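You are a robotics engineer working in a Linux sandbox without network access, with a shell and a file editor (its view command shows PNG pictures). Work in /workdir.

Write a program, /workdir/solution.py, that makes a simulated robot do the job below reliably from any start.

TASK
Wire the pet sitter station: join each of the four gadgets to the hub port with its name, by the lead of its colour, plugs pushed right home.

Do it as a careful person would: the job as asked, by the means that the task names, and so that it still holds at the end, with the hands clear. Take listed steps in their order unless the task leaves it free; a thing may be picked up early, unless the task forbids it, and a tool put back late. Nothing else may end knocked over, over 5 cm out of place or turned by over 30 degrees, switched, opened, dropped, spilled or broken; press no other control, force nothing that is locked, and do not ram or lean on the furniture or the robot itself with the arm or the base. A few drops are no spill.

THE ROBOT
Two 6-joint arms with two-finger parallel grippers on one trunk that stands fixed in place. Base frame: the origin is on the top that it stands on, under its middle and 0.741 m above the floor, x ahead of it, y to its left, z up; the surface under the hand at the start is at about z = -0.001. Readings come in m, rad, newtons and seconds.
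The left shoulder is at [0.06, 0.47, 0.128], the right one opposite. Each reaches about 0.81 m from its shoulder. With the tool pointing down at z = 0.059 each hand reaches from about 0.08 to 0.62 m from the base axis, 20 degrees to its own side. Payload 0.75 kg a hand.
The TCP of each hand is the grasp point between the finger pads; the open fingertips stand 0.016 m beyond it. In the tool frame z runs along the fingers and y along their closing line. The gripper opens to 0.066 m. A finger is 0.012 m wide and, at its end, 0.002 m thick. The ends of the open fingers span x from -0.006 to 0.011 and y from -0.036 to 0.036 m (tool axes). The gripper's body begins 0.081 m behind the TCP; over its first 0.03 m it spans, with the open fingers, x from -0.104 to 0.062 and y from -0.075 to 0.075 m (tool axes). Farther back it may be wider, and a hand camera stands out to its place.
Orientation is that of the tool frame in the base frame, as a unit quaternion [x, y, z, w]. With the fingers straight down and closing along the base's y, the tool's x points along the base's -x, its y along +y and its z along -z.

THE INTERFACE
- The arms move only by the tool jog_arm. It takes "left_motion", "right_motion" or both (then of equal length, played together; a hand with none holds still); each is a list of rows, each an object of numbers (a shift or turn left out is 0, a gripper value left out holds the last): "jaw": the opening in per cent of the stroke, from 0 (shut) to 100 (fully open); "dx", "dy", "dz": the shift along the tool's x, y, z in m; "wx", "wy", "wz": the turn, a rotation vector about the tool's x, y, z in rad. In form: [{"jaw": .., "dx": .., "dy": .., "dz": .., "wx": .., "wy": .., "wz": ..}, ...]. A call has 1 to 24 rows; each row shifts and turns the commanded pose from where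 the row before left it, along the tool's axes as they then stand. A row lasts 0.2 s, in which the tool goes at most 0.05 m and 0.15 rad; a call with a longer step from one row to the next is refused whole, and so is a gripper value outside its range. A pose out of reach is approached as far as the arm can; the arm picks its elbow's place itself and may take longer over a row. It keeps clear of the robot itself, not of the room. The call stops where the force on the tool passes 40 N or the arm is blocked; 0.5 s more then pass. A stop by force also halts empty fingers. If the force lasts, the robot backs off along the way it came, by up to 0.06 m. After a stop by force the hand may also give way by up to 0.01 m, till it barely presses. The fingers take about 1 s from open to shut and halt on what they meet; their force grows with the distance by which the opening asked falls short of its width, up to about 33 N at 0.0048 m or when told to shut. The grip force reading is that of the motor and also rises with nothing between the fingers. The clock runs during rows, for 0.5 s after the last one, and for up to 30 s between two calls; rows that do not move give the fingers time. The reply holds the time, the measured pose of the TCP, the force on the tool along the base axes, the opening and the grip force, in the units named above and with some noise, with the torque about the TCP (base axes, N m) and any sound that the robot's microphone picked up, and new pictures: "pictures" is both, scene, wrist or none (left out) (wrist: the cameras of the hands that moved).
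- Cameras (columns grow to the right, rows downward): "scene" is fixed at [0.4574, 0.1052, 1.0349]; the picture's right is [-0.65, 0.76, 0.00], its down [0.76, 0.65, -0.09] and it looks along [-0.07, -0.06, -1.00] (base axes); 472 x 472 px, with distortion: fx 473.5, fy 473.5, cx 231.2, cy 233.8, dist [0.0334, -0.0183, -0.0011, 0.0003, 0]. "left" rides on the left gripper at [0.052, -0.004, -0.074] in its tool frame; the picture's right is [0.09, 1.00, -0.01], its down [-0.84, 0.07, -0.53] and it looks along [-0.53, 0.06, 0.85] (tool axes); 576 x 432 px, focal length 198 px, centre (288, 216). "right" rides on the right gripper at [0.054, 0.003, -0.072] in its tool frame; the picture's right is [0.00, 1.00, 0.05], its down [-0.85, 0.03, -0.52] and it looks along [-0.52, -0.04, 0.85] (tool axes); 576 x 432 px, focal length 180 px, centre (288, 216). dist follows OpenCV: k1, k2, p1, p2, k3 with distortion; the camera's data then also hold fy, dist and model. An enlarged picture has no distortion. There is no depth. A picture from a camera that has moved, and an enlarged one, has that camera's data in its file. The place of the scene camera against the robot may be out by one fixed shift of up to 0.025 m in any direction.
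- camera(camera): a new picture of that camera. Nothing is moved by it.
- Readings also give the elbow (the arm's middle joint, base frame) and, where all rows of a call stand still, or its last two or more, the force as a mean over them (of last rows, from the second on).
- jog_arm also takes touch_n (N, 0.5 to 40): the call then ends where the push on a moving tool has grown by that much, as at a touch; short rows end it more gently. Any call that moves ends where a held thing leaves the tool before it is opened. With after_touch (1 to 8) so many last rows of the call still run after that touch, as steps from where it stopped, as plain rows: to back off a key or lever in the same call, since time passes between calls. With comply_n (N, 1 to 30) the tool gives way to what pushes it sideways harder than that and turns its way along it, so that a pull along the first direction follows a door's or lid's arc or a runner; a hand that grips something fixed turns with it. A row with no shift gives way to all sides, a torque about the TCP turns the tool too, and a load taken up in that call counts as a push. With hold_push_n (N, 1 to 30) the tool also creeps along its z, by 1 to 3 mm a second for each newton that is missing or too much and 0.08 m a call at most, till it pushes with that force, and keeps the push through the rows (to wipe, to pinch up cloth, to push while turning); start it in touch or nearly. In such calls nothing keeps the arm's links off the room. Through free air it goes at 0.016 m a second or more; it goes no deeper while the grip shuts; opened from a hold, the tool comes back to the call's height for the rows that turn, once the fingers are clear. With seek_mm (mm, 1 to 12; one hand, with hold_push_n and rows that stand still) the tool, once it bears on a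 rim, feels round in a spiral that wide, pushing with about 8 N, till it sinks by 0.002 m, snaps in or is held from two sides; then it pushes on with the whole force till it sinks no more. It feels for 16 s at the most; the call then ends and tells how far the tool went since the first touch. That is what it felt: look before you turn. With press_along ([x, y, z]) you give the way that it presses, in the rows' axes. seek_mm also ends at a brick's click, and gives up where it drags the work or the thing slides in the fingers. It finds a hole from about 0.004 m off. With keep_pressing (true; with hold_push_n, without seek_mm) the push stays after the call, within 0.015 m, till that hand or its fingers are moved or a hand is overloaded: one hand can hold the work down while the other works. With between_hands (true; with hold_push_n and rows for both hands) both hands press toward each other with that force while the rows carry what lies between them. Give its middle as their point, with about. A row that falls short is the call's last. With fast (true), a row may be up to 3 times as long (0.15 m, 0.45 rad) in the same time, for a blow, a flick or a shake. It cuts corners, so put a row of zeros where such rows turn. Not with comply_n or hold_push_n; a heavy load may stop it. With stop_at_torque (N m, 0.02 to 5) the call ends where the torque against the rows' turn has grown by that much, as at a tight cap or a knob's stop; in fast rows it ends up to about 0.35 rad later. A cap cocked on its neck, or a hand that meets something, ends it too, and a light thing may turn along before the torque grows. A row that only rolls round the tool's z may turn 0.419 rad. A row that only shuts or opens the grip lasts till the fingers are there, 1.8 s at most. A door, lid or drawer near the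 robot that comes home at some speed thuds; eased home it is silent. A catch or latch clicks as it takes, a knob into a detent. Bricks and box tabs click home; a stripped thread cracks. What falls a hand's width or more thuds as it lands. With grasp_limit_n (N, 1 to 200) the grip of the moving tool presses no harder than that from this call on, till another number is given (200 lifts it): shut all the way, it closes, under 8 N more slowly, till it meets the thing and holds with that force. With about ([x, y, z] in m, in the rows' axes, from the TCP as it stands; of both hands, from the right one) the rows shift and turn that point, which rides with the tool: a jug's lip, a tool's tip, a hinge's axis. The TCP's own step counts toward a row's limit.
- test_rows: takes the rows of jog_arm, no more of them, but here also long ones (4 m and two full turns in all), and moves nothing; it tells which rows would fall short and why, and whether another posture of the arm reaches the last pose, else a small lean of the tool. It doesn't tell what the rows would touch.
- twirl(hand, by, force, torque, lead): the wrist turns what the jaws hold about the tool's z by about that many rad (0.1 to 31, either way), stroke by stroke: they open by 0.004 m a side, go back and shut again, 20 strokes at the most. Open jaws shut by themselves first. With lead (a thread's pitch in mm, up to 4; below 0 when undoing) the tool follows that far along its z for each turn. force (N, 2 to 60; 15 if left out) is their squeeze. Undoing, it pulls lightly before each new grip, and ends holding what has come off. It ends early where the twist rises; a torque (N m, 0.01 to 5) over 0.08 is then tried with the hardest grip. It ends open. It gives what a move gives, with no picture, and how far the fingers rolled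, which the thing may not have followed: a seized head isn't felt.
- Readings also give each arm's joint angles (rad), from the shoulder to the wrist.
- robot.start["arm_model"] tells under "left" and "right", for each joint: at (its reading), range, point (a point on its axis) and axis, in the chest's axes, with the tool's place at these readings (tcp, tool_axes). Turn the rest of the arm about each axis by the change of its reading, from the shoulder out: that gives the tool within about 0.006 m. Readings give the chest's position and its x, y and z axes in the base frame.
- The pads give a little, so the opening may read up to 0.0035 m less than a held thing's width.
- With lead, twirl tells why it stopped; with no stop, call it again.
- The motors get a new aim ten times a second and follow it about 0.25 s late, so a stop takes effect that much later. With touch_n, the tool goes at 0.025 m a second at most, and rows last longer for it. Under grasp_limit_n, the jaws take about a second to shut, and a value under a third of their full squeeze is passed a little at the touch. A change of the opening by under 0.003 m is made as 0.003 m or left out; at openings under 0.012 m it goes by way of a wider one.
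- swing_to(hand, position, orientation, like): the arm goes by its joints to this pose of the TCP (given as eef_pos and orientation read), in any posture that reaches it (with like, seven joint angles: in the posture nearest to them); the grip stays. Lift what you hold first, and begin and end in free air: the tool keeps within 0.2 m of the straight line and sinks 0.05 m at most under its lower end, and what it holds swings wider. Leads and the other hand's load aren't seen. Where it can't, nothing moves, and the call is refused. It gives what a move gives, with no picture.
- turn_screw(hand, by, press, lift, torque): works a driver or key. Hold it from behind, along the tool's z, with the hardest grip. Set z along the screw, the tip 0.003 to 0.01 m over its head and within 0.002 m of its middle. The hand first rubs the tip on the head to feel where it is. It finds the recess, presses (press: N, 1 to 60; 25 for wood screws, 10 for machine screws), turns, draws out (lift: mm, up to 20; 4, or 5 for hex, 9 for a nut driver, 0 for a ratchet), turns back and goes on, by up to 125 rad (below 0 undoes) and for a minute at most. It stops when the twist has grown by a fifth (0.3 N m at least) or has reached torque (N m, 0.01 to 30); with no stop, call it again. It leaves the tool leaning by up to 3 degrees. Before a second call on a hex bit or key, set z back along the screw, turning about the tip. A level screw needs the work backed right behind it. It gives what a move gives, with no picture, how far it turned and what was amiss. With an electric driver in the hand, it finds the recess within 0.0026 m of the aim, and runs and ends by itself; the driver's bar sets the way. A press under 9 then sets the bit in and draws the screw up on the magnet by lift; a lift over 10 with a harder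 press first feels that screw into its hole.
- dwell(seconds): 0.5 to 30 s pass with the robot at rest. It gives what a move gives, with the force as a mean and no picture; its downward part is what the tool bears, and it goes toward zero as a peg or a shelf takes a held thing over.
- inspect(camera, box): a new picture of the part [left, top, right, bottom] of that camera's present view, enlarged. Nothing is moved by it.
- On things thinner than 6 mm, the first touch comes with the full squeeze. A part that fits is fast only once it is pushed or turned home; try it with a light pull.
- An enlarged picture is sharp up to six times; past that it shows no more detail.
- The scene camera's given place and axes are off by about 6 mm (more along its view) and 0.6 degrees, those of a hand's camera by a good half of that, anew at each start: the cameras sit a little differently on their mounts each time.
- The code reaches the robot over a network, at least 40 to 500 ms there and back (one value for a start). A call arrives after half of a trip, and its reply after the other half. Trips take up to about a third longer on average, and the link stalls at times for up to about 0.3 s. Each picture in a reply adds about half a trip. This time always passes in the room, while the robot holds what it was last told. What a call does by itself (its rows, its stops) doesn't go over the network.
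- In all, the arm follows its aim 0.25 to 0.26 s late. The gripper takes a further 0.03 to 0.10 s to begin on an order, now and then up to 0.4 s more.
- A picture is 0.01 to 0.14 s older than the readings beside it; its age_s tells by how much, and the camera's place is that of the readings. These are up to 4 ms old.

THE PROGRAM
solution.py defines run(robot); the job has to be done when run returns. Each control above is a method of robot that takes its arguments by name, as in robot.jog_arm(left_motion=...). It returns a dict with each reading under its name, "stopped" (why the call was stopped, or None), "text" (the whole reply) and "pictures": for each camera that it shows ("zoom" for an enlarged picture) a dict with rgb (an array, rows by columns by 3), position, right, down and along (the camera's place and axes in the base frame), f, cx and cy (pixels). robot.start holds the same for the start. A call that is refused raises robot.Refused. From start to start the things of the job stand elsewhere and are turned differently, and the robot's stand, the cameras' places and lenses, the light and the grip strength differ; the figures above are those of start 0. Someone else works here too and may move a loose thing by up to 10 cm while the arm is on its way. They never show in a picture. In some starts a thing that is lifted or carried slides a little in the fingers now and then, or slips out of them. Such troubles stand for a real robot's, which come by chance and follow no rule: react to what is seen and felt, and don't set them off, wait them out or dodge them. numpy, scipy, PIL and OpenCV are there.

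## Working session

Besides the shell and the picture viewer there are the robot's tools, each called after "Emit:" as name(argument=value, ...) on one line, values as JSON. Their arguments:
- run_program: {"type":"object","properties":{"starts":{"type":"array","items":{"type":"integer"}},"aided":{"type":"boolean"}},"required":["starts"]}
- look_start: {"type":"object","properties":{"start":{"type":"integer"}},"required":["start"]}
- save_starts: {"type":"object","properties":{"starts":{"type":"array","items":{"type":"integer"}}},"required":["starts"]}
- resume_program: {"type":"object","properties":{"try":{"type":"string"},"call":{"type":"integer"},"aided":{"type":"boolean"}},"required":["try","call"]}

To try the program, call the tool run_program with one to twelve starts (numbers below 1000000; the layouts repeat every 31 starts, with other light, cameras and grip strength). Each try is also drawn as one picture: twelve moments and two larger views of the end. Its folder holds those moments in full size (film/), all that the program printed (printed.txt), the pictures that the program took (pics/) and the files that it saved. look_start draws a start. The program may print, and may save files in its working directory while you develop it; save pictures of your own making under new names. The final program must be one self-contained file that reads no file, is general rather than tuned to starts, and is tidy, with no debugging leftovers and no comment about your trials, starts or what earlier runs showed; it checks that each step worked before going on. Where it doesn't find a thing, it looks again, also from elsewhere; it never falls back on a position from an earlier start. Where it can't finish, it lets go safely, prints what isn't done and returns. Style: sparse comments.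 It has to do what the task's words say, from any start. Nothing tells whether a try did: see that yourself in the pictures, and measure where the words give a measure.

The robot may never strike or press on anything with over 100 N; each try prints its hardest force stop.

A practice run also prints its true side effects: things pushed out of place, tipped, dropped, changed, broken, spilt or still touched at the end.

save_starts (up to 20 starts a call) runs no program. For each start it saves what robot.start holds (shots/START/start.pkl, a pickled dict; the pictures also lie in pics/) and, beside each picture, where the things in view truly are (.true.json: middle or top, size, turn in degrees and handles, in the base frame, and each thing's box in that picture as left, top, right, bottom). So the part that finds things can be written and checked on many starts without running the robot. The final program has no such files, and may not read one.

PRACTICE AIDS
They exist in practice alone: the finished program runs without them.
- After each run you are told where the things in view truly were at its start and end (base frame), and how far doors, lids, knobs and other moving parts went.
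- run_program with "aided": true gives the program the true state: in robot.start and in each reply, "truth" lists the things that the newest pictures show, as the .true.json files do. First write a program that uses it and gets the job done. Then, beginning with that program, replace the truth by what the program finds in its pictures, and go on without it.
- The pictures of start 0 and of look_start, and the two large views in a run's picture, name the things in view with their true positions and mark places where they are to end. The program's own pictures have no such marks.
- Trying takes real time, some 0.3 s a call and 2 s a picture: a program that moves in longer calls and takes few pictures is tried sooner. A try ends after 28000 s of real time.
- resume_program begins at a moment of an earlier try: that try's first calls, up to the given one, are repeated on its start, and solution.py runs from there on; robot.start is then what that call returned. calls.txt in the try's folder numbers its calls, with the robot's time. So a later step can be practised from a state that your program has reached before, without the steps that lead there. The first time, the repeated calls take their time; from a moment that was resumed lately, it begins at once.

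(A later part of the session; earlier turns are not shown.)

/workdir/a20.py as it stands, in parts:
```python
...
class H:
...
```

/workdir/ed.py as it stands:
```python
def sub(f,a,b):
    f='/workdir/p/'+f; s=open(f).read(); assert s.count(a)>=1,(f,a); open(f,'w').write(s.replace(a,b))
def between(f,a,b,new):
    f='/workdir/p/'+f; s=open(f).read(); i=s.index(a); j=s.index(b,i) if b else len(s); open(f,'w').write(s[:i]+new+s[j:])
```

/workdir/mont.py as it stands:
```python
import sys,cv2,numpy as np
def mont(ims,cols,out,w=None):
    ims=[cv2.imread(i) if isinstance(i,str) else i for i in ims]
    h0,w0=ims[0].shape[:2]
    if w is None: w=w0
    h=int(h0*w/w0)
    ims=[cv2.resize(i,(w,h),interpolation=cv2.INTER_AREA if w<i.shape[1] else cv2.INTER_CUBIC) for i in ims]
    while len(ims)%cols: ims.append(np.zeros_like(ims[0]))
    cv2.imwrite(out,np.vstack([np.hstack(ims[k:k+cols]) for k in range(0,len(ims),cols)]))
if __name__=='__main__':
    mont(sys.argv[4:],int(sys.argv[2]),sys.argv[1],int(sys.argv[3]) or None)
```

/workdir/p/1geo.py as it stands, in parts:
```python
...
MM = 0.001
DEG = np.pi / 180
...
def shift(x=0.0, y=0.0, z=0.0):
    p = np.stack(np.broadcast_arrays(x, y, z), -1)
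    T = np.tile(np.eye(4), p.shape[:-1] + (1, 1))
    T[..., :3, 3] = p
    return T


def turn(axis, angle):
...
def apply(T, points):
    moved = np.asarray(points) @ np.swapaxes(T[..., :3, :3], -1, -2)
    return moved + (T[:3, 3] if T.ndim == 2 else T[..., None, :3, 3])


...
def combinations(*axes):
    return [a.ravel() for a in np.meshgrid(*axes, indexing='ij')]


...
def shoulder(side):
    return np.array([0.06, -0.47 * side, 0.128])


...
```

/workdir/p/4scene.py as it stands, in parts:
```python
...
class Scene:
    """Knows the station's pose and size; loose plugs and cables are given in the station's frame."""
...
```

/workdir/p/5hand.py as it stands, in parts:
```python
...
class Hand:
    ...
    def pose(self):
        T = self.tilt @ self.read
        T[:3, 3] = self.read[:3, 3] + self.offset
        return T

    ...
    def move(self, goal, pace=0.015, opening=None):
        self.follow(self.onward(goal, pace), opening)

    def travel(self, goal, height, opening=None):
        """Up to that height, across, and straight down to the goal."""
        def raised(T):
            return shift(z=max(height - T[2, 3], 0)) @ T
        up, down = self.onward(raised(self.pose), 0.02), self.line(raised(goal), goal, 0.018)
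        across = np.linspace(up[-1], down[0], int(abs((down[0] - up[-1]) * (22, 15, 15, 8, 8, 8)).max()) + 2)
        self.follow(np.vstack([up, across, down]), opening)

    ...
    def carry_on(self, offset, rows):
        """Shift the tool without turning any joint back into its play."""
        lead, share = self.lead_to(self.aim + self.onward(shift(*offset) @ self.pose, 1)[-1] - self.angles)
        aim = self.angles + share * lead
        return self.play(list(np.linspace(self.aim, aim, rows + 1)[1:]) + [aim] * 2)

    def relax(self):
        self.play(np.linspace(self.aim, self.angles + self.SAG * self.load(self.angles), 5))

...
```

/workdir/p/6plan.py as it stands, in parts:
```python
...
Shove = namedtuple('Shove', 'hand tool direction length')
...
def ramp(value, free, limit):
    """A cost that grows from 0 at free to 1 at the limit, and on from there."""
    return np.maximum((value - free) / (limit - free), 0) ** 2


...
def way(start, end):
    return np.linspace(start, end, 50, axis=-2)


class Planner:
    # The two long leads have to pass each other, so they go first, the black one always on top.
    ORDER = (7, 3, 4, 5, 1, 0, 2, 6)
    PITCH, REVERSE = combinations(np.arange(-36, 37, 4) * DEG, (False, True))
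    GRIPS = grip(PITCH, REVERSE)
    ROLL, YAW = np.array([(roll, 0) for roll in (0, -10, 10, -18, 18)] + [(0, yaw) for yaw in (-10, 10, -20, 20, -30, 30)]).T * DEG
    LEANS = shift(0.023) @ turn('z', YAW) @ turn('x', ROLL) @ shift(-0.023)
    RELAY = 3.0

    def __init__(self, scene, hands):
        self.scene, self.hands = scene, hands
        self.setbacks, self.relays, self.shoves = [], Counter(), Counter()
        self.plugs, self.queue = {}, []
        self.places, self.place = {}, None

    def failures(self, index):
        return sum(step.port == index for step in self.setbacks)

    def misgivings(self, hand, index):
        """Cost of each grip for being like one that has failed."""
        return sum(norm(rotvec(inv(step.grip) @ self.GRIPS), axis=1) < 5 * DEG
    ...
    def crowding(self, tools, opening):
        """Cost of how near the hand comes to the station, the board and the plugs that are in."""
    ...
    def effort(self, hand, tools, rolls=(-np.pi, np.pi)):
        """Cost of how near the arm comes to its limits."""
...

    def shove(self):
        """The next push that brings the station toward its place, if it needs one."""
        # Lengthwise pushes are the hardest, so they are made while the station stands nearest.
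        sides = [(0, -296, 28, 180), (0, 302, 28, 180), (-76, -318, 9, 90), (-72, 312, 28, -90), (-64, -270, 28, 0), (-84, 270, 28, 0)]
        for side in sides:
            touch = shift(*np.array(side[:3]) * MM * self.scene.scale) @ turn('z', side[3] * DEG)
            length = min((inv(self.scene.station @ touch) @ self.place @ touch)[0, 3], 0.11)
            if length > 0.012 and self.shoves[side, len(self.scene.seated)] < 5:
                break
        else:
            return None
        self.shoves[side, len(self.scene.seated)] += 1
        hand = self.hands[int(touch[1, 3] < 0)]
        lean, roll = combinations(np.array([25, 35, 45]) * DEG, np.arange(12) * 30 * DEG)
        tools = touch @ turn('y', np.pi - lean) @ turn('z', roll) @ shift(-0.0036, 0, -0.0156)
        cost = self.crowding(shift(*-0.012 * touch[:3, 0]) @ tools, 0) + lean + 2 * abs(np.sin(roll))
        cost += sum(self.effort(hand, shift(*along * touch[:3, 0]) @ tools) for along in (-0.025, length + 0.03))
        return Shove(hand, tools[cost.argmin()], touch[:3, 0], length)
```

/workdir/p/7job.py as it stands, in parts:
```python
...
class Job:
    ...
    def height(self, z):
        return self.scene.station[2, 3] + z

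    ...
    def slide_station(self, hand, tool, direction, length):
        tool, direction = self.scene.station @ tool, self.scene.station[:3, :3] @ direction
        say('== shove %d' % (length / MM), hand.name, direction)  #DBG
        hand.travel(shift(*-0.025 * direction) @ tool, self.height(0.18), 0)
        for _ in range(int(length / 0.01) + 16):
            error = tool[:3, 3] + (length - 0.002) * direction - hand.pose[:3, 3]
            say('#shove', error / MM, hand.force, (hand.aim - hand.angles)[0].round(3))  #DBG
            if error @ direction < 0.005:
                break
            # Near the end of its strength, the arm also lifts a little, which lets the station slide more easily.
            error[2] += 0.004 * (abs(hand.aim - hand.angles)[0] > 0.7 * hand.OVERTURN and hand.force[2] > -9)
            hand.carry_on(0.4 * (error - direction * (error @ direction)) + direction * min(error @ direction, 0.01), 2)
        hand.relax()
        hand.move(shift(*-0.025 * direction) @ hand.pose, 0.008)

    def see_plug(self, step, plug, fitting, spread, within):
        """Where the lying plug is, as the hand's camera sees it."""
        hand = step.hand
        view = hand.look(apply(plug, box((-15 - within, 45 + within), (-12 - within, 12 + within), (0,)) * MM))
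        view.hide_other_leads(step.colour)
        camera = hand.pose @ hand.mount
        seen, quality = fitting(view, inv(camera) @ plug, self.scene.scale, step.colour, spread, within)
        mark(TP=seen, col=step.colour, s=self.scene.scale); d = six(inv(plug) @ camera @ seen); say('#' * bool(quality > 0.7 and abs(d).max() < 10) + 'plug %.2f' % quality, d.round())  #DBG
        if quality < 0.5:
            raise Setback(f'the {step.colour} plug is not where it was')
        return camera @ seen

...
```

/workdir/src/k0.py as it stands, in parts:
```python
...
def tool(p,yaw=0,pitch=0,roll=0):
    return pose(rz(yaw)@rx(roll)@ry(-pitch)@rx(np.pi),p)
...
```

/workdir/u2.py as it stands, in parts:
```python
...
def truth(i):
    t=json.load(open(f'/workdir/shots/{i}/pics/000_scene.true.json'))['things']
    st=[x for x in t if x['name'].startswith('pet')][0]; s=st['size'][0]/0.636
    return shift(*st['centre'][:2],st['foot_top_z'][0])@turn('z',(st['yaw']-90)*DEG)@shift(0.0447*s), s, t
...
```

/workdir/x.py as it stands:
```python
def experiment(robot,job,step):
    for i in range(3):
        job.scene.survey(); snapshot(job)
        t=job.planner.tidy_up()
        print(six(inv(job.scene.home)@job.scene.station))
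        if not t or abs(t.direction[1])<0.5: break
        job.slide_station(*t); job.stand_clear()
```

```bash
cd /workdir && cat > e.py <<'E'
from ed import *
f='7job.py'
between(f,"        hand.travel(shift(*-0.025 * direction) @ tool","    def see_plug",'''        hand.travel(shift(*-0.021 * direction) @ tool, self.height(0.18), 0)
        stalls = 0
        for _ in range(int(length / 0.01) + 14):
            error = tool[:3, 3] + (length - 0.002) * direction - hand.pose[:3, 3]
            say('#shove', (error / MM).round(), hand.force.round(), (hand.aim - hand.angles)[0].round(2))  #DBG
            if error @ direction < 0.005 or stalls > 2:
                break
            before = hand.pose
            hand.carry_on(0.4 * (error - direction * (error @ direction)) + direction * min(error @ direction, 0.01), 2)
            stalls += abs(hand.aim - hand.angles)[0] > 0.95 * hand.OVERTURN and norm((hand.pose - before)[:2, 3]) < 0.002
        say('stalled') if stalls > 2 else 0  #DBG
        hand.relax()
        hand.move(shift(*-0.018 * direction) @ hand.pose, 0.008)

''')
f='6plan.py'
between(f,"    def shove(self):",None,'''    def shove(self):
        """The next push that brings the station toward its place, if it needs one."""
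        stage = len(self.scene.seated)
        lean, aslant, roll = combinations(np.array([13, 25, 35, 45]) * DEG, np.array([0, -25, 25]) * DEG, np.arange(12) * 30 * DEG)
        for sides in self.SIDES:
            options = []
            for side in sides:
                touch = shift(*np.array(side[:3]) * MM * self.scene.scale) @ turn('z', side[3] * DEG)
                hand, direction = self.hands[int(side[1] < 0)], touch[:3, 0]
                length = min((inv(self.scene.station @ touch) @ self.place @ touch)[0, 3], 0.11)
                if length < 0.012 or self.shoves[side, stage] > 3:
                    continue
                tools = touch @ turn('x', aslant) @ turn('y', np.pi - lean) @ turn('z', roll) @ shift(-0.0036, 0, -0.0156)
                cost = self.crowding(shift(*-0.012 * direction) @ tools, 0) + 2 * abs(lean - 25 * DEG) + 3 * abs(aslant) + 2 * abs(np.sin(roll))
                cost += sum(self.effort(hand, shift(*along * direction) @ tools) for along in (-0.021, length + 0.03))
                lever = abs(apply(inv(self.scene.station @ touch), shoulder(hand.side))[1])
                cost += 3 * ramp(lever, 0.29, 0.335) + 0.5 * self.shoves[side, stage] ** 3 + (side != sides[0])
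                b = cost.argmin(); say('#side', side, '%.3f %.1f' % (lever, cost[b]), np.round(np.array([lean[b], aslant[b], roll[b]]) / DEG))  #DBG
                if np.isfinite(cost.min()):
                    options.append((cost.min(), side, Shove(hand, tools[cost.argmin()], direction, length)))
            if options:
                _, side, shove = min(options, key=lambda option: option[0])
                self.shoves[side, stage] += 1
                return shove
        return None
''')
sub(f,"    RELAY = 3.0\n",'''    RELAY = 3.0
    # Where the station can be pushed, and which way. Lengthwise pushes are the hardest, so it is drawn near first.
    SIDES = [[(0, -296, 28, 180)], [(0, 302, 28, 180)],
             [(-76, -318, 9, 90), (-71, 228, 64, 90)], [(-72, 312, 28, -90), (-56, -132, 102, -90)],
             [(-64, -270, 28, 0)], [(-84, 270, 28, 0)]]
''')
E
python3 e.py; cat > a40.py <<'E'
exec(open("a20.py").read().split("for i in map")[0])
def say(*a): print(*a[2:],end=' | ')
for i,y in ((9,-.09),(19,.105),(19,-.06),(23,.12),(29,.12),(27,.075),(17,-.09),(8,-.09)):
    S,s,t=truth(i+31); sc=Scene.__new__(Scene); sc.scale=s; sc.filled=sc.seated=set(); print(i,y,end=': ')
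    for a,b in ((0,y),(y,0)):
        pl=Planner(sc,[H('left'),H('right')]); sc.station=S@shift(-.03,a); pl.place=S@shift(-.03,b); pl.shove()
    print()
E
python3 a40.py; python3 rs.py 022_start40 769 x.py
```

```text
9 -0.09: 0.197 0.0 [25.  0.  0.] | 0.376 13.5 [25. 25.  0.] | 0.356 6.5 [25.  0.  0.] | 0.198 1.0 [ 25.   0. 180.] | 
19 0.105: 0.343 4.2 [25.  0.  0.] | 0.282 1.0 [ 25.   0. 180.] | 0.281 0.0 [25.  0.  0.] | 0.363 inf [13.  0.  0.] | 
19 -0.06: 0.281 0.0 [25.  0.  0.] | 0.363 9.5 [ 13.   0. 180.] | 0.343 4.2 [25.  0.  0.] | 0.282 1.0 [ 25.   0. 180.] | 
23 0.12: 0.229 0.0 [25.  0.  0.] | 0.349 6.2 [ 25.   0. 180.] | 0.348 5.0 [25.  0.  0.] | 0.249 inf [13.  0.  0.] | 
29 0.12: 0.247 0.0 [25.  0.  0.] | 0.334 3.9 [ 25.   0. 180.] | 0.333 2.8 [25.  0.  0.] | 0.267 inf [13.  0.  0.] | 
27 0.075: 0.377 11.1 [25.  0.  0.] | 0.202 1.1 [ 25.   0. 180.] | 0.201 0.0 [25.  0.  0.] | 0.395 18.9 [25. 25.  0.] | 
17 -0.09: 0.288 0.0 [25.  0.  0.] | 0.304 3.0 [ 13.  25. 180.] | 0.284 0.0 [25.  0.  0.] | 0.289 1.0 [ 25.   0. 180.] | 
8 -0.09: 0.225 0.0 [25.  0.  0.] | 0.372 12.3 [25. 25.  0.] | 0.352 5.7 [25.  0.  0.] | 0.226 1.0 [ 25.   0. 180.] | 
```

Emit:
resume_program(try="022_start40", call=769)

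```text
start 40: the program ran to its end; ended at 1404 s after 30 calls; force stops 0; side effects: none; picture: runs/025_start40/film.png
truly, at the start (base frame, m): green lead middle [0.676, -0.176, 0.004]; green plug middle [0.551, -0.227, 0.008], turned 75.0 degrees; green plug middle [0.592, -0.103, 0.008], turned 86.0 degrees; black lead middle [0.607, 0.026, 0.004]; black plug middle [0.522, -0.023, 0.008], turned 56.0 degrees; black plug middle [0.499, 0.128, 0.008], turned 80.0 degrees; blue lead middle [0.549, 0.259, 0.004]; blue plug middle [0.488, 0.148, 0.008], turned 104.0 degrees; blue plug middle [0.444, 0.269, 0.008], turned 163.0 degrees; red lead middle [0.567, 0.463, 0.003]; red plug middle [0.475, 0.364, 0.008], turned 161.0 degrees; red plug middle [0.488, 0.503, 0.008], turned 109.0 degrees; pet sitter station middle [0.384, 0.096, 0.06], turned 100.0 degrees; wiring board middle [0.502, 0.118, -0.004], turned 100.0 degrees
truly, at the end (base frame, m): green lead middle [0.518, -0.024, 0.024]; green plug middle [0.422, 0.034, 0.04], turned 99.0 degrees; green plug middle [0.438, -0.062, 0.04], turned 100.0 degrees; black lead middle [0.478, 0.26, 0.021]; black plug middle [0.409, 0.125, 0.04], turned 101.0 degrees; black plug middle [0.369, 0.366, 0.04], turned 98.0 degrees; blue lead middle [0.527, -0.031, 0.021]; blue plug middle [0.455, -0.162, 0.04], turned 101.0 degrees; blue plug middle [0.415, 0.079, 0.04], turned 98.0 degrees; red lead middle [0.512, 0.266, 0.01]; red plug middle [0.402, 0.171, 0.04], turned 103.0 degrees; red plug middle [0.48, 0.438, 0.008], turned 11.0 degrees
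[-28.9 -85.1   0.    0.    0.    1.8]
[-31.1   0.7   0.    0.    0.   -0.8]
```

```bash
cd /workdir && ./lg -a '025*' | cut -c1-70 | sed 's/#shove//' | tr '\n' ';'
```

```text
## 025_start40;3 #survey q0.90 s0.994 [429.2 27.3 4 0 0 12.1] [[], [], [], [1.54, 0.9;3 #side (-76, -318, 9, 90) 0.389 14.7 [25 0 0];3 #side (-71, 228, 64, 90) 0.198 1.0 [25 0 180];3 == shove 86 left [-0.2 1 0];5  [-20 106 1] [-1 -1 4] -0.0;6  [-16 97 10] [1 -4 0] -0.01;7  [-15 91 5] [3 -8 -1] -0.01;8  [-14 91 1] [5 -18 -0] -0.03;9  [-11 88 -2] [7 -24 0] -0.04;10  [-8 82 -2] [6 -24 1] -0.06;11  [-7 76 -2] [4 -26 3] -0.07;12  [-7 68 -2] [3 -27 4] -0.07;13  [-7 59 -2] [2 -28 5] -0.08;14  [-7 49 -2] [3 -27 5] -0.08;15  [-6 39 -2] [3 -28 6] -0.08;16  [-5 28 -2] [3 -27 6] -0.08;17  [-4 21 -2] [3 -27 6] -0.08;18  [-2 11 -2] [5 -28 6] -0.08;19  [0 0 -1] [5 -28 6] -0.08;26 #fit 0.59;30 #survey q0.90 s0.994 [411.7 111.3 4 0 0 9.5] [[], [], [], [1.53, 0.;30 #side (-64, -270, 28, 0) 0.247 0.0 [25 0 0];
```

```bash
cd /workdir && python3 - <<'E'
from ed import *
sub('6plan.py',"np.array([0, -25, 25]) * DEG, np.arange(12)","np.arange(-40, 41, 20) * DEG, np.arange(12)")
E
python3 a40.py | sed -n 4,5p; ./lg -a 022_start19 022_start8 '021_start2[39]' | grep -E '##|shove' | awk '/##/{printf "\n%s",$2} /==/{if($4>45) {printf " | %s %s:",$4,$5; on=1} else on=0; n=0} /#shove/{n++; if(on && n>7 && n%3==0) printf " %s/%s",$7,$9}'
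```

```text
23 0.12: 0.229 0.0 [25.  0.  0.] | 0.349 6.2 [ 25.   0. 180.] | 0.348 5.0 [25.  0.  0.] | 0.249 5.1 [ 13.  40. 180.] | 
29 0.12: 0.247 0.0 [25.  0.  0.] | 0.334 3.9 [ 25.   0. 180.] | 0.333 2.8 [25.  0.  0.] | 0.267 5.0 [ 13.  40. 180.] | 

022_start19 | 104 right: -21.1/0.096 -21.1/0.091 -20.8/0.089 -21.3/0.085 | 110 left: 20.3/0.081 20.7/0.073 20.4/0.074 | 55 left: 21.5/0.07 20.8/0.073 | 63 right: -20.7/0.093 -20.2/0.088 -20.9/0.092
022_start8 | 89 left: 21.4/0.062 21.7/0.061 | 84 right: -23.2/0.117 -19.7/0.096 -22.3/0.116 -22.3/0.115 | 59 right: -22.8/0.118 -22.8/0.115 -22.1/0.116 | 50 right: -20.2/0.094 -22.9/0.118 -23.1/0.118
021_start23 | 87 right: -0.6/-0.033 1.5/-0.037 | 47 right: | 48 right: -1.4/-0.004 | 51 right: -2.2/-0.016
021_start29
```

```bash
cd /workdir && python3 - <<'E'
from u2 import *
print([(i,int(truth(i+31)[0][0,3]*1000)) for i in range(31)])
E
```

```text
[(0, 354), (1, 278), (2, 414), (3, 366), (4, 303), (5, 365), (6, 350), (7, 327), (8, 444), (9, 427), (10, 324), (11, 399), (12, 366), (13, 276), (14, 305), (15, 434), (16, 234), (17, 449), (18, 407), (19, 473), (20, 360), (21, 445), (22, 341), (23, 451), (24, 373), (25, 257), (26, 319), (27, 452), (28, 316), (29, 455), (30, 345)]
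```

```bash
cd /workdir && ./mk && rm -rf old/p022 && cp -r p old/p026
```

```text
built
```

Emit:
run_program(starts=[54,60,48,72,58,1,44,6,20,33])

```text
start 54: the program ran to its end; ended at 1599 s after 997 calls; force stops 2, the hardest at 40 N; side effects: none; picture: runs/026_start54/film.png
truly, at the start (base frame, m): green lead middle [0.581, -0.308, 0.004]; green plug middle [0.511, -0.357, 0.008], turned 95.0 degrees; green plug middle [0.443, -0.294, 0.008], turned 85.0 degrees; black lead middle [0.59, -0.158, 0.004]; black plug middle [0.458, -0.175, 0.008], turned 66.0 degrees; black plug middle [0.545, -0.034, 0.008], turned 33.0 degrees; blue lead middle [0.636, 0.073, 0.004]; blue plug middle [0.5, 0.015, 0.008], turned 103.0 degrees; blue plug middle [0.562, 0.137, 0.008], turned 65.0 degrees; red lead middle [0.658, 0.269, 0.004]; red plug middle [0.591, 0.194, 0.008], turned 108.0 degrees; red plug middle [0.528, 0.314, 0.008], turned 59.0 degrees; pet sitter station middle [0.409, -0.003, 0.058], turned 83.0 degrees; wiring board middle [0.528, -0.019, -0.004], turned 83.0 degrees
truly, at the end (base frame, m): green lead middle [0.539, -0.146, 0.023]; green plug middle [0.462, -0.067, 0.039], turned 82.0 degrees; green plug middle [0.45, -0.161, 0.039], turned 83.0 degrees; black lead middle [0.58, 0.125, 0.019]; black plug middle [0.475, 0.021, 0.039], turned 85.0 degrees; black plug middle [0.503, 0.253, 0.039], turned 81.0 degrees; blue lead middle [0.545, -0.147, 0.021]; blue plug middle [0.439, -0.257, 0.039], turned 85.0 degrees; blue plug middle [0.468, -0.024, 0.039], turned 81.0 degrees; red lead middle [0.587, 0.104, 0.018]; red plug middle [0.48, 0.063, 0.039], turned 83.0 degrees; red plug middle [0.491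, 0.155, 0.039], turned 83.0 degrees
Trying again: the black plug does not show in the fingers.
Trying again: right arm stopped: stopped in row 4 (right hand): the force on the tool passed its limit at 40 N (the readings are from after the stop); the commanded pose is now the measured one.
Trying again: right arm stopped: stopped in row 4 (right hand): the force on the tool passed its limit at 40 N (the readings are from after the stop); the commanded pose is now the measured one.
All four leads are plugged in.

start 60: the program ran to its end; ended at 1637 s after 960 calls; force stops 0; side effects: none; picture: runs/026_start60/film.png
truly, at the start (base frame, m): green lead middle [0.646, -0.324, 0.008]; green plug middle [0.55, -0.359, 0.013], turned 97.0 degrees; green plug middle [0.529, -0.284, 0.013], turned 78.0 degrees; black lead middle [0.595, -0.143, 0.009]; black plug middle [0.481, -0.174, 0.013], turned 83.0 degrees; black plug middle [0.497, -0.078, 0.013], turned 70.0 degrees; blue lead middle [0.637, 0.084, 0.009]; blue plug middle [0.551, 0.001, 0.013], turned 111.0 degrees; blue plug middle [0.513, 0.148, 0.013], turned 66.0 degrees; red lead middle [0.666, 0.289, 0.009]; red plug middle [0.572, 0.236, 0.013], turned 97.0 degrees; red plug middle [0.545, 0.314, 0.013], turned 97.0 degrees; pet sitter station middle [0.411, 0.004, 0.064], turned 85.0 degrees; wiring board middle [0.531, -0.006, 0.001], turned 85.0 degrees
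truly, at the end (base frame, m): green lead middle [0.549, -0.14, 0.028]; green plug middle [0.466, -0.068, 0.045], turned 85.0 degrees; green plug middle [0.459, -0.165, 0.045], turned 86.0 degrees; black lead middle [0.575, 0.137, 0.025]; black plug middle [0.476, 0.023, 0.045], turned 87.0 degrees; black plug middle [0.494, 0.264, 0.045], turned 84.0 degrees; blue lead middle [0.554, -0.154, 0.027]; blue plug middle [0.452, -0.265, 0.045], turned 87.0 degrees; blue plug middle [0.471, -0.024, 0.045], turned 83.0 degrees; red lead middle [0.588, 0.106, 0.023]; red plug middle [0.479, 0.067, 0.045], turned 85.0 degrees; red plug middle [0.488, 0.162, 0.045], turned 86.0 degrees
All four leads are plugged in.

start 48: the program ran to its end; ended at 1622 s after 1028 calls; force stops 0; side effects: none; picture: runs/026_start48/film.png
truly, at the start (base frame, m): green lead middle [0.594, -0.263, 0.004]; green plug middle [0.455, -0.307, 0.009], turned 97.0 degrees; green plug middle [0.518, -0.224, 0.009], turned 84.0 degrees; black lead middle [0.644, -0.04, 0.004]; black plug middle [0.556, -0.12, 0.009], turned 60.0 degrees; black plug middle [0.539, 0.048, 0.009], turned 96.0 degrees; blue lead middle [0.655, 0.144, 0.004]; blue plug middle [0.542, 0.085, 0.009], turned 63.0 degrees; blue plug middle [0.573, 0.26, 0.009], turned 73.0 degrees; red lead middle [0.625, 0.391, 0.004]; red plug middle [0.552, 0.3, 0.009], turned 115.0 degrees; red plug middle [0.492, 0.441, 0.009], turned 78.0 degrees; pet sitter station middle [0.405, 0.071, 0.061], turned 90.0 degrees; wiring board middle [0.525, 0.07, -0.003], turned 90.0 degrees
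truly, at the end (base frame, m): green lead middle [0.551, -0.065, 0.023]; green plug middle [0.465, 0.002, 0.042], turned 89.0 degrees; green plug middle [0.464, -0.097, 0.041], turned 90.0 degrees; black lead middle [0.56, 0.217, 0.019]; black plug middle [0.468, 0.095, 0.041], turned 91.0 degrees; black plug middle [0.472, 0.34, 0.041], turned 87.0 degrees; blue lead middle [0.557, -0.074, 0.026]; blue plug middle [0.464, -0.198, 0.041], turned 92.0 degrees; blue plug middle [0.466, 0.047, 0.041], turned 87.0 degrees; red lead middle [0.559, 0.222, 0.023]; red plug middle [0.469, 0.141, 0.041], turned 92.0 degrees; red plug middle [0.47, 0.236, 0.042], turned 89.0 degrees
Trying again: the blue plug does not go in.
All four leads are plugged in.

start 72: the program ran to its end; ended at 1013 s after 589 calls; force stops 0; side effects: none; picture: runs/026_start72/film.png
truly, at the start (base frame, m): green lead middle [0.542, -0.204, 0.011]; green plug middle [0.467, -0.296, 0.015], turned 94.0 degrees; green plug middle [0.423, -0.197, 0.015], turned 121.0 degrees; black lead middle [0.508, -0.005, 0.011]; black plug middle [0.386, -0.051, 0.015], turned 95.0 degrees; black plug middle [0.421, 0.072, 0.015], turned 77.0 degrees; blue lead middle [0.532, 0.205, 0.011]; blue plug middle [0.438, 0.129, 0.015], turned 132.0 degrees; blue plug middle [0.421, 0.244, 0.015], turned 87.0 degrees; red lead middle [0.53, 0.378, 0.011]; red plug middle [0.409, 0.276, 0.015], turned 124.0 degrees; red plug middle [0.452, 0.455, 0.015], turned 97.0 degrees; pet sitter station middle [0.281, 0.068, 0.066], turned 91.0 degrees; wiring board middle [0.401, 0.07, 0.004], turned 91.0 degrees
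truly, at the end (base frame, m): green lead middle [0.425, -0.076, 0.031]; green plug middle [0.338, 0.002, 0.047], turned 91.0 degrees; green plug middle [0.34, -0.095, 0.047], turned 92.0 degrees; black lead middle [0.427, 0.212, 0.028]; black plug middle [0.339, 0.092, 0.047], turned 93.0 degrees; black plug middle [0.334, 0.331, 0.047], turned 89.0 degrees; blue lead middle [0.432, -0.073, 0.029]; blue plug middle [0.343, -0.193, 0.047], turned 92.0 degrees; blue plug middle [0.338, 0.046, 0.047], turned 89.0 degrees; red lead middle [0.442, 0.18, 0.027]; red plug middle [0.338, 0.135, 0.047], turned 89.0 degrees; red plug middle [0.337, 0.23, 0.048], turned 92.0 degrees; tea towel middle [0.659, -0.694, 0.141], its own corners [[0.827, -0.805, 0.139], [0.826, -0.8, 0.141], [0.819, -0.802, 0.142], [0.814, -0.801, 0.144]], 27% lying open
All four leads are plugged in.

start 58: the program ran to its end; ended at 1592 s after 878 calls; force stops 0; side effects: none; picture: runs/026_start58/film.png
truly, at the start (base frame, m): green lead middle [0.705, -0.255, 0.01]; green plug middle [0.616, -0.335, 0.014], turned 65.0 degrees; green plug middle [0.603, -0.185, 0.014], turned 123.0 degrees; black lead middle [0.627, -0.027, 0.01]; black plug middle [0.525, -0.14, 0.014], turned 117.0 degrees; black plug middle [0.574, -0.03, 0.014], turned 159.0 degrees; blue lead middle [0.624, 0.105, 0.012]; blue plug middle [0.538, 0.028, 0.015], turned 63.0 degrees; blue plug middle [0.516, 0.218, 0.014], turned 66.0 degrees; red lead middle [0.556, 0.386, 0.01]; red plug middle [0.509, 0.261, 0.014], turned 141.0 degrees; red plug middle [0.432, 0.418, 0.014], turned 134.0 degrees; pet sitter station middle [0.411, 0.009, 0.063], turned 101.0 degrees; wiring board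 middle [0.529, 0.031, 0.002], turned 101.0 degrees
truly, at the end (base frame, m): green lead middle [0.569, -0.115, 0.034]; green plug middle [0.48, -0.042, 0.045], turned 101.0 degrees; green plug middle [0.498, -0.132, 0.045], turned 102.0 degrees; black lead middle [0.53, 0.17, 0.024]; black plug middle [0.464, 0.043, 0.045], turned 103.0 degrees; black plug middle [0.417, 0.269, 0.044], turned 101.0 degrees; blue lead middle [0.584, -0.087, 0.024]; blue plug middle [0.518, -0.225, 0.045], turned 103.0 degrees; blue plug middle [0.471, 0.0, 0.045], turned 100.0 degrees; red lead middle [0.517, 0.187, 0.025]; red plug middle [0.456, 0.087, 0.044], turned 106.0 degrees; red plug middle [0.438, 0.173, 0.044], turned 101.0 degrees
Trying again: the blue plug sits askew in the fingers.
All four leads are plugged in.

start 1: the program ran to its end; ended at 1364 s after 787 calls; force stops 0; side effects: none; picture: runs/026_start1/film.png
truly, at the start (base frame, m): green lead middle [0.489, -0.283, 0.004]; green plug middle [0.38, -0.349, 0.008], turned 104.0 degrees; green plug middle [0.403, -0.209, 0.008], turned 36.0 degrees; black lead middle [0.426, -0.047, 0.004]; black plug middle [0.317, -0.101, 0.008], turned 85.0 degrees; black plug middle [0.325, 0.027, 0.008], turned 83.0 degrees; blue lead middle [0.449, 0.145, 0.004]; blue plug middle [0.318, 0.069, 0.008], turned 82.0 degrees; blue plug middle [0.379, 0.21, 0.008], turned 115.0 degrees; red lead middle [0.461, 0.366, 0.004]; red plug middle [0.38, 0.283, 0.008], turned 97.0 degrees; red plug middle [0.343, 0.404, 0.008], turned 117.0 degrees; pet sitter station middle [0.235, 0.053, 0.058], turned 89.0 degrees; wiring board middle [0.355, 0.05, -0.004], turned 89.0 degrees
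truly, at the end (base frame, m): green lead middle [0.379, -0.077, 0.025]; green plug middle [0.289, -0.015, 0.04], turned 88.0 degrees; green plug middle [0.286, -0.109, 0.039], turned 89.0 degrees; black lead middle [0.387, 0.189, 0.02]; black plug middle [0.293, 0.075, 0.039], turned 90.0 degrees; black plug middle [0.299, 0.311, 0.039], turned 86.0 degrees; blue lead middle [0.38, -0.089, 0.021]; blue plug middle [0.284, -0.207, 0.04], turned 89.0 degrees; blue plug middle [0.29, 0.029, 0.039], turned 87.0 degrees; red lead middle [0.398, 0.156, 0.019]; red plug middle [0.295, 0.117, 0.039], turned 86.0 degrees; red plug middle [0.297, 0.211, 0.04], turned 89.0 degrees; tea towel middle [0.529, -0.721, 0.133], its own corners [[0.691, -0.841, 0.131], [0.69, -0.837, 0.133], [0.683, -0.838, 0.135], [0.679, -0.837, 0.137]], 27% lying open
Trying again: sabotage.
Trying again: sabotage.
Trying again: sabotage.
Trying again: sabotage.
All four leads are plugged in.

start 44: the program ran to its end; ended at 1979 s after 1119 calls; force stops 0; side effects: none; picture: runs/026_start44/film.png
truly, at the start (base frame, m): green lead middle [0.456, -0.302, 0.004]; green plug middle [0.334, -0.365, 0.008], turned 76.0 degrees; green plug middle [0.376, -0.25, 0.008], turned 116.0 degrees; black lead middle [0.436, -0.016, 0.005]; black plug middle [0.34, -0.125, 0.008], turned 115.0 degrees; black plug middle [0.337, 0.041, 0.008], turned 115.0 degrees; blue lead middle [0.445, 0.12, 0.004]; blue plug middle [0.365, 0.026, 0.008], turned 88.0 degrees; blue plug middle [0.325, 0.191, 0.008], turned 102.0 degrees; red lead middle [0.47, 0.311, 0.004]; red plug middle [0.335, 0.266, 0.008], turned 96.0 degrees; red plug middle [0.399, 0.378, 0.008], turned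 86.0 degrees; pet sitter station middle [0.235, 0.034, 0.057], turned 85.0 degrees; wiring board middle [0.354, 0.024, -0.003], turned 85.0 degrees
truly, at the end (base frame, m): green lead middle [0.357, -0.126, 0.025]; green plug middle [0.283, -0.036, 0.039], turned 85.0 degrees; green plug middle [0.276, -0.128, 0.039], turned 86.0 degrees; black lead middle [0.395, 0.159, 0.017]; black plug middle [0.293, 0.05, 0.038], turned 87.0 degrees; black plug middle [0.312, 0.278, 0.038], turned 83.0 degrees; blue lead middle [0.37, -0.111, 0.018]; blue plug middle [0.269, -0.222, 0.039], turned 87.0 degrees; blue plug middle [0.288, 0.006, 0.039], turned 83.0 degrees; red lead middle [0.399, 0.115, 0.019]; red plug middle [0.296, 0.091, 0.039], turned 83.0 degrees; red plug middle [0.304, 0.181, 0.039], turned 85.0 degrees; tea towel middle [0.5, -0.751, 0.134], its own corners [[0.658, -0.877, 0.132], [0.656, -0.873, 0.134], [0.65, -0.873, 0.135], [0.645, -0.873, 0.137]], 27% lying open
Trying again: sabotage.
Trying again: sabotage.
Trying again: the port does not show.
Trying again: the blue plug sits askew in the fingers.
Trying again: sabotage.
Trying again: sabotage.
All four leads are plugged in.

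start 6: the program ran to its end; ended at 1184 s after 665 calls; force stops 0; side effects: none; picture: runs/026_start6/film.png
truly, at the start (base frame, m): green lead middle [0.589, -0.209, 0.004]; green plug middle [0.473, -0.253, 0.008], turned 114.0 degrees; green plug middle [0.492, -0.177, 0.008], turned 94.0 degrees; black lead middle [0.506, -0.014, 0.004]; black plug middle [0.452, -0.006, 0.008], turned 26.0 degrees; black plug middle [0.381, 0.052, 0.008], turned 68.0 degrees; blue lead middle [0.535, 0.184, 0.004]; blue plug middle [0.417, 0.135, 0.008], turned 110.0 degrees; blue plug middle [0.445, 0.27, 0.008], turned 70.0 degrees; red lead middle [0.478, 0.423, 0.004]; red plug middle [0.372, 0.335, 0.008], turned 71.0 degrees; red plug middle [0.392, 0.491, 0.008], turned 120.0 degrees; pet sitter station middle [0.308, 0.085, 0.057], turned 95.0 degrees; wiring board middle [0.428, 0.097, -0.004], turned 95.0 degrees
truly, at the end (base frame, m): green lead middle [0.46, -0.046, 0.023]; green plug middle [0.369, 0.026, 0.039], turned 95.0 degrees; green plug middle [0.378, -0.067, 0.039], turned 96.0 degrees; black lead middle [0.444, 0.239, 0.02]; black plug middle [0.363, 0.113, 0.039], turned 97.0 degrees; black plug middle [0.341, 0.345, 0.038], turned 94.0 degrees; blue lead middle [0.47, -0.038, 0.02]; blue plug middle [0.388, -0.163, 0.039], turned 97.0 degrees; blue plug middle [0.366, 0.068, 0.039], turned 93.0 degrees; red lead middle [0.439, 0.252, 0.02]; red plug middle [0.359, 0.157, 0.038], turned 96.0 degrees; red plug middle [0.351, 0.247, 0.039], turned 95.0 degrees
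Trying again: the green plug sits askew in the fingers.
All four leads are plugged in.

start 20: the program ran to its end; ended at 1051 s after 625 calls; force stops 0; side effects: none; picture: runs/026_start20/film.png
truly, at the start (base frame, m): green lead middle [0.548, -0.176, 0.008]; green plug middle [0.468, -0.315, 0.012], turned 129.0 degrees; green plug middle [0.448, -0.128, 0.012], turned 131.0 degrees; black lead middle [0.533, 0.048, 0.008]; black plug middle [0.436, -0.041, 0.012], turned 124.0 degrees; black plug middle [0.429, 0.078, 0.012], turned 121.0 degrees; blue lead middle [0.508, 0.188, 0.008]; blue plug middle [0.401, 0.12, 0.012], turned 109.0 degrees; blue plug middle [0.399, 0.255, 0.012], turned 81.0 degrees; red lead middle [0.506, 0.361, 0.008]; red plug middle [0.447, 0.29, 0.012], turned 52.0 degrees; red plug middle [0.377, 0.451, 0.012], turned 86.0 degrees; pet sitter station middle [0.316, 0.082, 0.064], turned 93.0 degrees; wiring board middle [0.436, 0.088, 0.0], turned 93.0 degrees
truly, at the end (base frame, m): green lead middle [0.466, -0.059, 0.028]; green plug middle [0.377, 0.017, 0.045], turned 92.0 degrees; green plug middle [0.381, -0.081, 0.045], turned 93.0 degrees; black lead middle [0.46, 0.231, 0.026]; black plug middle [0.375, 0.108, 0.044], turned 95.0 degrees; black plug middle [0.363, 0.35, 0.044], turned 91.0 degrees; blue lead middle [0.473, -0.056, 0.026]; blue plug middle [0.387, -0.181, 0.045], turned 94.0 degrees; blue plug middle [0.375, 0.061, 0.045], turned 91.0 degrees; red lead middle [0.465, 0.235, 0.024]; red plug middle [0.373, 0.153, 0.044], turned 94.0 degrees; red plug middle [0.368, 0.248, 0.045], turned 93.0 degrees
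All four leads are plugged in.

start 33: the program ran to its end; ended at 1457 s after 829 calls; force stops 0; side effects: none; picture: runs/026_start33/film.png
truly, at the start (base frame, m): green lead middle [0.625, -0.3, 0.007]; green plug middle [0.555, -0.402, 0.011], turned 97.0 degrees; green plug middle [0.498, -0.197, 0.011], turned 58.0 degrees; black lead middle [0.608, -0.03, 0.007]; black plug middle [0.526, -0.097, 0.011], turned 113.0 degrees; black plug middle [0.483, 0.027, 0.011], turned 91.0 degrees; blue lead middle [0.584, 0.104, 0.007]; blue plug middle [0.485, 0.044, 0.011], turned 95.0 degrees; blue plug middle [0.473, 0.119, 0.011], turned 105.0 degrees; red lead middle [0.536, 0.306, 0.007]; red plug middle [0.502, 0.194, 0.011], turned 79.0 degrees; red plug middle [0.393, 0.405, 0.011], turned 76.0 degrees; pet sitter station middle [0.373, 0.003, 0.059], turned 95.0 degrees; wiring board middle [0.493, 0.012, -0.001], turned 95.0 degrees
truly, at the end (base frame, m): green lead middle [0.526, -0.118, 0.026]; green plug middle [0.435, -0.058, 0.041], turned 93.0 degrees; green plug middle [0.441, -0.149, 0.041], turned 95.0 degrees; black lead middle [0.514, 0.142, 0.02]; black plug middle [0.43, 0.028, 0.041], turned 96.0 degrees; black plug middle [0.414, 0.254, 0.04], turned 92.0 degrees; blue lead middle [0.534, -0.121, 0.023]; blue plug middle [0.448, -0.242, 0.041], turned 96.0 degrees; blue plug middle [0.432, -0.016, 0.041], turned 92.0 degrees; red lead middle [0.501, 0.17, 0.023]; red plug middle [0.428, 0.071, 0.04], turned 99.0 degrees; red plug middle [0.421, 0.158, 0.041], turned 94.0 degrees
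All four leads are plugged in.
```

```bash
cd /workdir; for r in runs/026_*; do r=${r#runs/}; echo "$r: $(./lg $r | grep ' push' | sed -E 's/.* ([0-9p]+:[^ ]+) (True|False)/\1\2/; s/True//' | tr '\n' ' ')"; done; ./lb 026_start54 | grep -E '!!|shove|stall' | cut -c1-250; ./lb 026_start48 | grep -A1 '!!' | cut -c1-600;  ./lb 026_start58 | grep -A1 '!!' | cut -c1-300; ./lb 026_start6 | grep -A1 '!!' | cut -c1-300
```

```text
026_start1: 10:-9.8* 13:-12.5* 16:-9.8* 13:-8.5* 16:-14.0* 16:-12.7* 10:-13.7* 13:-8.6* 
026_start20: 13:-9.2* 13:-12.2* 13:-9.5* 13:-8.6* 10:-14.1* 19:-13.4* 10:-15.0* 13:-9.1* 
026_start33: 16:-7.8* 13:-11.9* 13:-9.3* 10:-7.3* 13:-12.5* 13:-11.7* 13:-12.1* 13:-9.1* 
026_start44: 22:-9.6 16:-12.1* 13:-9.4* 13:-12.3* 16:-8.6* 16:-13.2* 13:-11.7* 16:-12.7* 16:-8.7* 
026_start48: 16:-9.0* 31p:-3.5False 10:0.6False 13:-0.7False 13:-0.7False 13:-12.9* 10:-9.6* 13:-9.0* 13:-13.2* 13:-12.3* 13:-14.8* 13:-9.5* 
026_start54: 22:-9.1 16:-12.3* 13:-9.2* 16:-8.8* 16:-12.8* 10:-12.9* 10:-13.3* 13:-9.0* 
026_start58: 16:-7.6* 10:-11.9* 19:-9.1* 13:-8.5* 10:-12.9* 16:-11.9* 13:-12.9* 13:-8.6* 
026_start6: 16:-8.8* 13:-11.7* 10:-9.3* 13:-8.2* 13:-12.9* 10:-12.6* 13:-13.3* 10:-7.8* 
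026_start60: 13:-9.5* 13:-12.3* 10:-9.4* 16:-9.0* 13:-13.8* 16:-12.7* 13:-13.3* 10:-7.5* 
026_start72: 10:-9.5* 13:-13.0* 13:-9.5* 16:-8.9* 13:-13.0* 16:-12.9* 16:-13.9* 10:-8.5* 
18 shove 29 right [-1 0.1 0]
35 shove 30 left [-1 0.2 0]
139 black7 (48,-50,53) L-16x-18/x5;plug 0.67 [-2 -1 0 -10 0 -0];held 0.58 [2 1 -3 8 -8 -2] in 0/31 w-1.5 up0[-2 -1 4];line0 0.74 [4.2 0.1 -0.2 5.1 0.1 -0] 539;188 STOP left arm stopped: stopped in row 8 (left hand): the held thing left the tool; the 
337 shove 110 right [0.1 1 0]
365 shove 14 left [-1 0.2 0]
378 shove 12 right [0.1 1 0];385 !! right arm stopped: stopped in row 4 (right hand): the force on the tool passed its limit at 40 N (the readings are from after the stop); the commanded pose is now the measured one
392 shove 12 right [0.1 1 0];399 !! right arm stopped: stopped in row 4 (right hand): the force on the tool passed its limit at 40 N (the readings are from after the stop); the commanded pose is now the measured one
406 shove 12 left [0.1 1 0]
422 shove 15 right [1 -0.1 0]
612 shove 110 left [-0.1 -1 0]
642 shove 17 right [-1 0.1 0]
656 shove 14 left [1 -0.1 0]
958 shove 27 right [1 -0.1 0]
978 shove 24 left [1 -0.1 0];
285 blue3 (62,68,-31) L0z10/x-2;held 0.85 [0 0 0 1 -1 0] in 0/37 w-1.3 up3[0 -1 1];line1 0.85 [3 0.1 0.5 -1.8 0.1 -0] 587;push 31p:-3.5 False;line3 0.78 [5.8 -2.6 -4.3 -6.3 -4.2 2.7] 600;push 10:0.6 False;line3 0.91 [5.7 -2.9 -1.6 -8 -5.7 3.3] 601;push 13:-0.7 False;line3 0.89 [5 -3.2 -2.6 -9.2 -6 3.7] 599;push 13:-0.7 False;436 !! the blue plug does not go in
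454 blue3 (48,19,-12) L8/;held 0.85 [-2 0 0 1 0 0] in 0/35 w-1.3 up2[0 1 1];line1 0.91 [2.8 0.1 -0.3 0.2 -0.7 -0.1] 560;push 13:-12.9* True
597 blue0 (84,-98,-12) R12/;held 0.94 [-3 0 1 1 -2 -0] in 0/33 w-1.5 up4[1 -1 0];610 askew 493 8.9;610 !! the blue plug sits askew in the fingers
625 blue0 (54,-57,-15) R0x10/x-1;held 0.73 [3 0 1 -3 -4 -1] in 16/26 w-0.8 up3[-3 -3 1];line1 0.92 [2.9 0.3 -0.1 -1.5 0.2 -0.1] 518;push 16:-11.9* True
501 green2 (69,-301,4) R-12/x30;held 0.86 [-2 0 -1 0 1 0] in 0/31 w-1.2 up0[0 0 1];513 askew 576 4.9;513 !! the green plug sits askew in the fingers
527 green2 (43,-324,14) R4z-10/x10;held 0.87 [-2 0 -1 0 -1 -0] in 0/33 w-1.2 up1?[0 -1 -0];line1 0.94 [2.9 -0.3 -0.4 9.9 -1.4 -0.6] 572;push 13:-13.3* True
```

```bash
cd /workdir && ./lb 026_start44 | cut -c1-330; grep -h SOUND runs/02[26]_*/log.txt | head
```

```text
## 026_start44;18 places 0 0 0 0 0 0 0 0 5
18 red5 (22,238,11) L-16/>(42,204,0);held 1.00 [-2 0 1 0 -2 -0] in 0/34 w-1.1 up1[0 0 0]
43 black7 (47,7,31) L-8/;plug 0.69 [-1 0 1 0 1 -1];held 0.63 [10 0 -3 2 -8 0] in -10/31 w-1.3 up1[-10 -4 7];line1 0.66 [3 -0.2 0.1 0.6 0.6 -0.1] 382;90 !! sabotage;102 PORTS {7} set() [np.float32(1.0)]
102 black7 (2,252,0) L-16x5/x5;held 0.88 [-1 0 0 0 1 -0] in 0/29 w-1.3 up0[0 0 1];push 22:-9.6 True
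147 black4 (88,-88,73) L-12/>(90,216,0);held 0.82 [-1 0 2 0 -5 0] in 0/31 w-1.3 up3[0 1 1]
176 blue0 (77,0,12) L-12/>(42,-83,40);held 0.91 [-3 0 0 0 -2 -0] in -10/33 w-1.2 up3[1 0 -0]
206 blue3 (20,163,4) L-12/;held 0.93 [-1 0 1 0 -3 -0] in 0/33 w-1.2 up0[1 0 0];line1 0.91 [2.1 -0.2 -0.2 0.2 0.5 0.1] 568;248 !! sabotage;261 PORTS {3, 7} {7} [np.float32(0.75)]
261 blue3 (2,-21,0) L-4/;held 0.83 [0 0 0 0 2 0] in 0/31 w-1.2 up-1[0 0 0];push 16:-12.1* True
305 black4 (85,214,-5) L-8/;held 0.86 [-3 0 2 0 -5 -0] in 16/26 w-0.5 up-1?[2 2 -0];line0 0.91 [3.2 -0.2 -0.6 0.2 -0.5 0.1] 534;push 13:-9.4* True;362 PORTS {4, 7} {3, 4, 7} [np.float32(0.0)];365 searched left 2;367 searched left 1;372 searched right 1;374 searched right 1
376 blue3 (9,-54,-1) L-12z10/;plug 0.53 [28 -21 -10 -1 -38 12];plug 0.61 [2 0 3 -2 3 1];held 0.97 [8 0 -2 0 -2 0] in -10/29 w-1.2 up5[-1 3 -2];398 !! the port does not show;416 searched left 1;418 searched left 0
420 blue0 (63,-24,-2) R-4/>(55,-72,0);held 0.83 [-2 0 0 0 -1 0] in 26/26 w-1.2 up4?[1 0 -0];452 searched left 1;454 searched left 0
456 blue3 (9,-20,6) L-20z-10/x-2;plug 0.94 [-8 13 39 -2 17 0];held 0.75 [-4 0 10 2 -20 3] in 0/35 w+0.3 up36?[0 0 0];470 askew 622 0.0;470 !! the blue plug sits askew in the fingers;477 SOUND pop
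490 shove 55 right [-1 0 0]
512 shove 35 left [-1 0.1 0]
528 shove 21 right [0.1 1 0]
548 red5 (38,-48,82) L-4x10/>(42,74,-20);plug 0.86 [14 1 11 2 -2 2];held 0.75 [0 0 0 -2 -4 -0] in 0/24 w-0.7 up10?[-1 -1 3]
579 blue3 (64,-44,34) L-4/;held 0.93 [-2 0 0 1 0 0] in 0/33 w-1.4 up5[0 -1 0];line3 0.89 [3.7 0 -0.2 -0.1 -0.8 -0.3] 548;push 13:-12.3* True
643 red5 (36,70,-2) L-4/;plug 0.92 [2 0 2 0 -12 0];held 0.91 [0 0 1 1 -1 0] in 0/34 w-1.1 up6[-1 1 0];line0 0.89 [2.5 0.1 -0.3 0.1 0.8 -0] 479;684 !! sabotage;696 PORTS {3, 4, 5, 7} {3, 4, 7} [np.float32(1.0)]
696 red5 (2,64,0) L-12/;held 0.90 [-1 0 0 -1 -2 -1] in 0/32 w-1.1 up0[0 0 0];push 16:-8.6* True
738 green1 (112,-273,26) R-12z-10/;held 0.90 [0 0 1 0 -2 -0] in 0/32 w-1.3 up3[-1 0 1];line0 0.84 [3.4 -0.3 -0.4 0.2 0.7 -0] 463;775 !! sabotage
787 green1 (2,-167,0) R-20/;plug 0.73 [2 11 26 -4 1 -0];held 0.87 [0 0 1 0 -13 -1] in 0/31 w-1.3 up28[0 0 -1];line2 0.92 [3 -0.3 -0.5 0.2 0.2 -0.3] 530;push 16:-13.2* True
854 shove 24 right [-1 0 0]
869 shove 22 right [-1 0 0]
882 shove 22 right [-1 0 0]
895 shove 22 right [-1 0 0]
908 blue0 (46,-72,-6) R-8/;held 0.95 [-4 0 0 1 -3 0] in 26/26 w-1.2 up-1[2 -2 0];line0 0.96 [3 -0.1 -0.6 0.2 0.1 -0.3] 413;push 13:-11.7* True
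962 shove 22 right [-1 0 0]
977 green2 (75,-392,30) R0z-20/;held 0.90 [-1 0 1 0 -3 -0] in 0/36 w-1.3 up-2?[0 0 0];line1 0.92 [2.8 0 -0.4 0.1 0.4 -0.1] 525;push 16:-12.7* True
1038 red6 (83,335,-59) Lr-8/>(42,134,-20);held 0.91 [1 0 1 0 -7 0] in 0/34 w-1.1 up2[0 1 -0]
1066 red6 (40,133,-2) L-8/;held 0.97 [-1 0 0 0 -2 0] in 0/34 w-1.1 up2[0 0 1];line0 0.92 [3.3 0 0.2 -0.2 0.9 0.3] 434;push 16:-8.7* True;
477 SOUND pop
```

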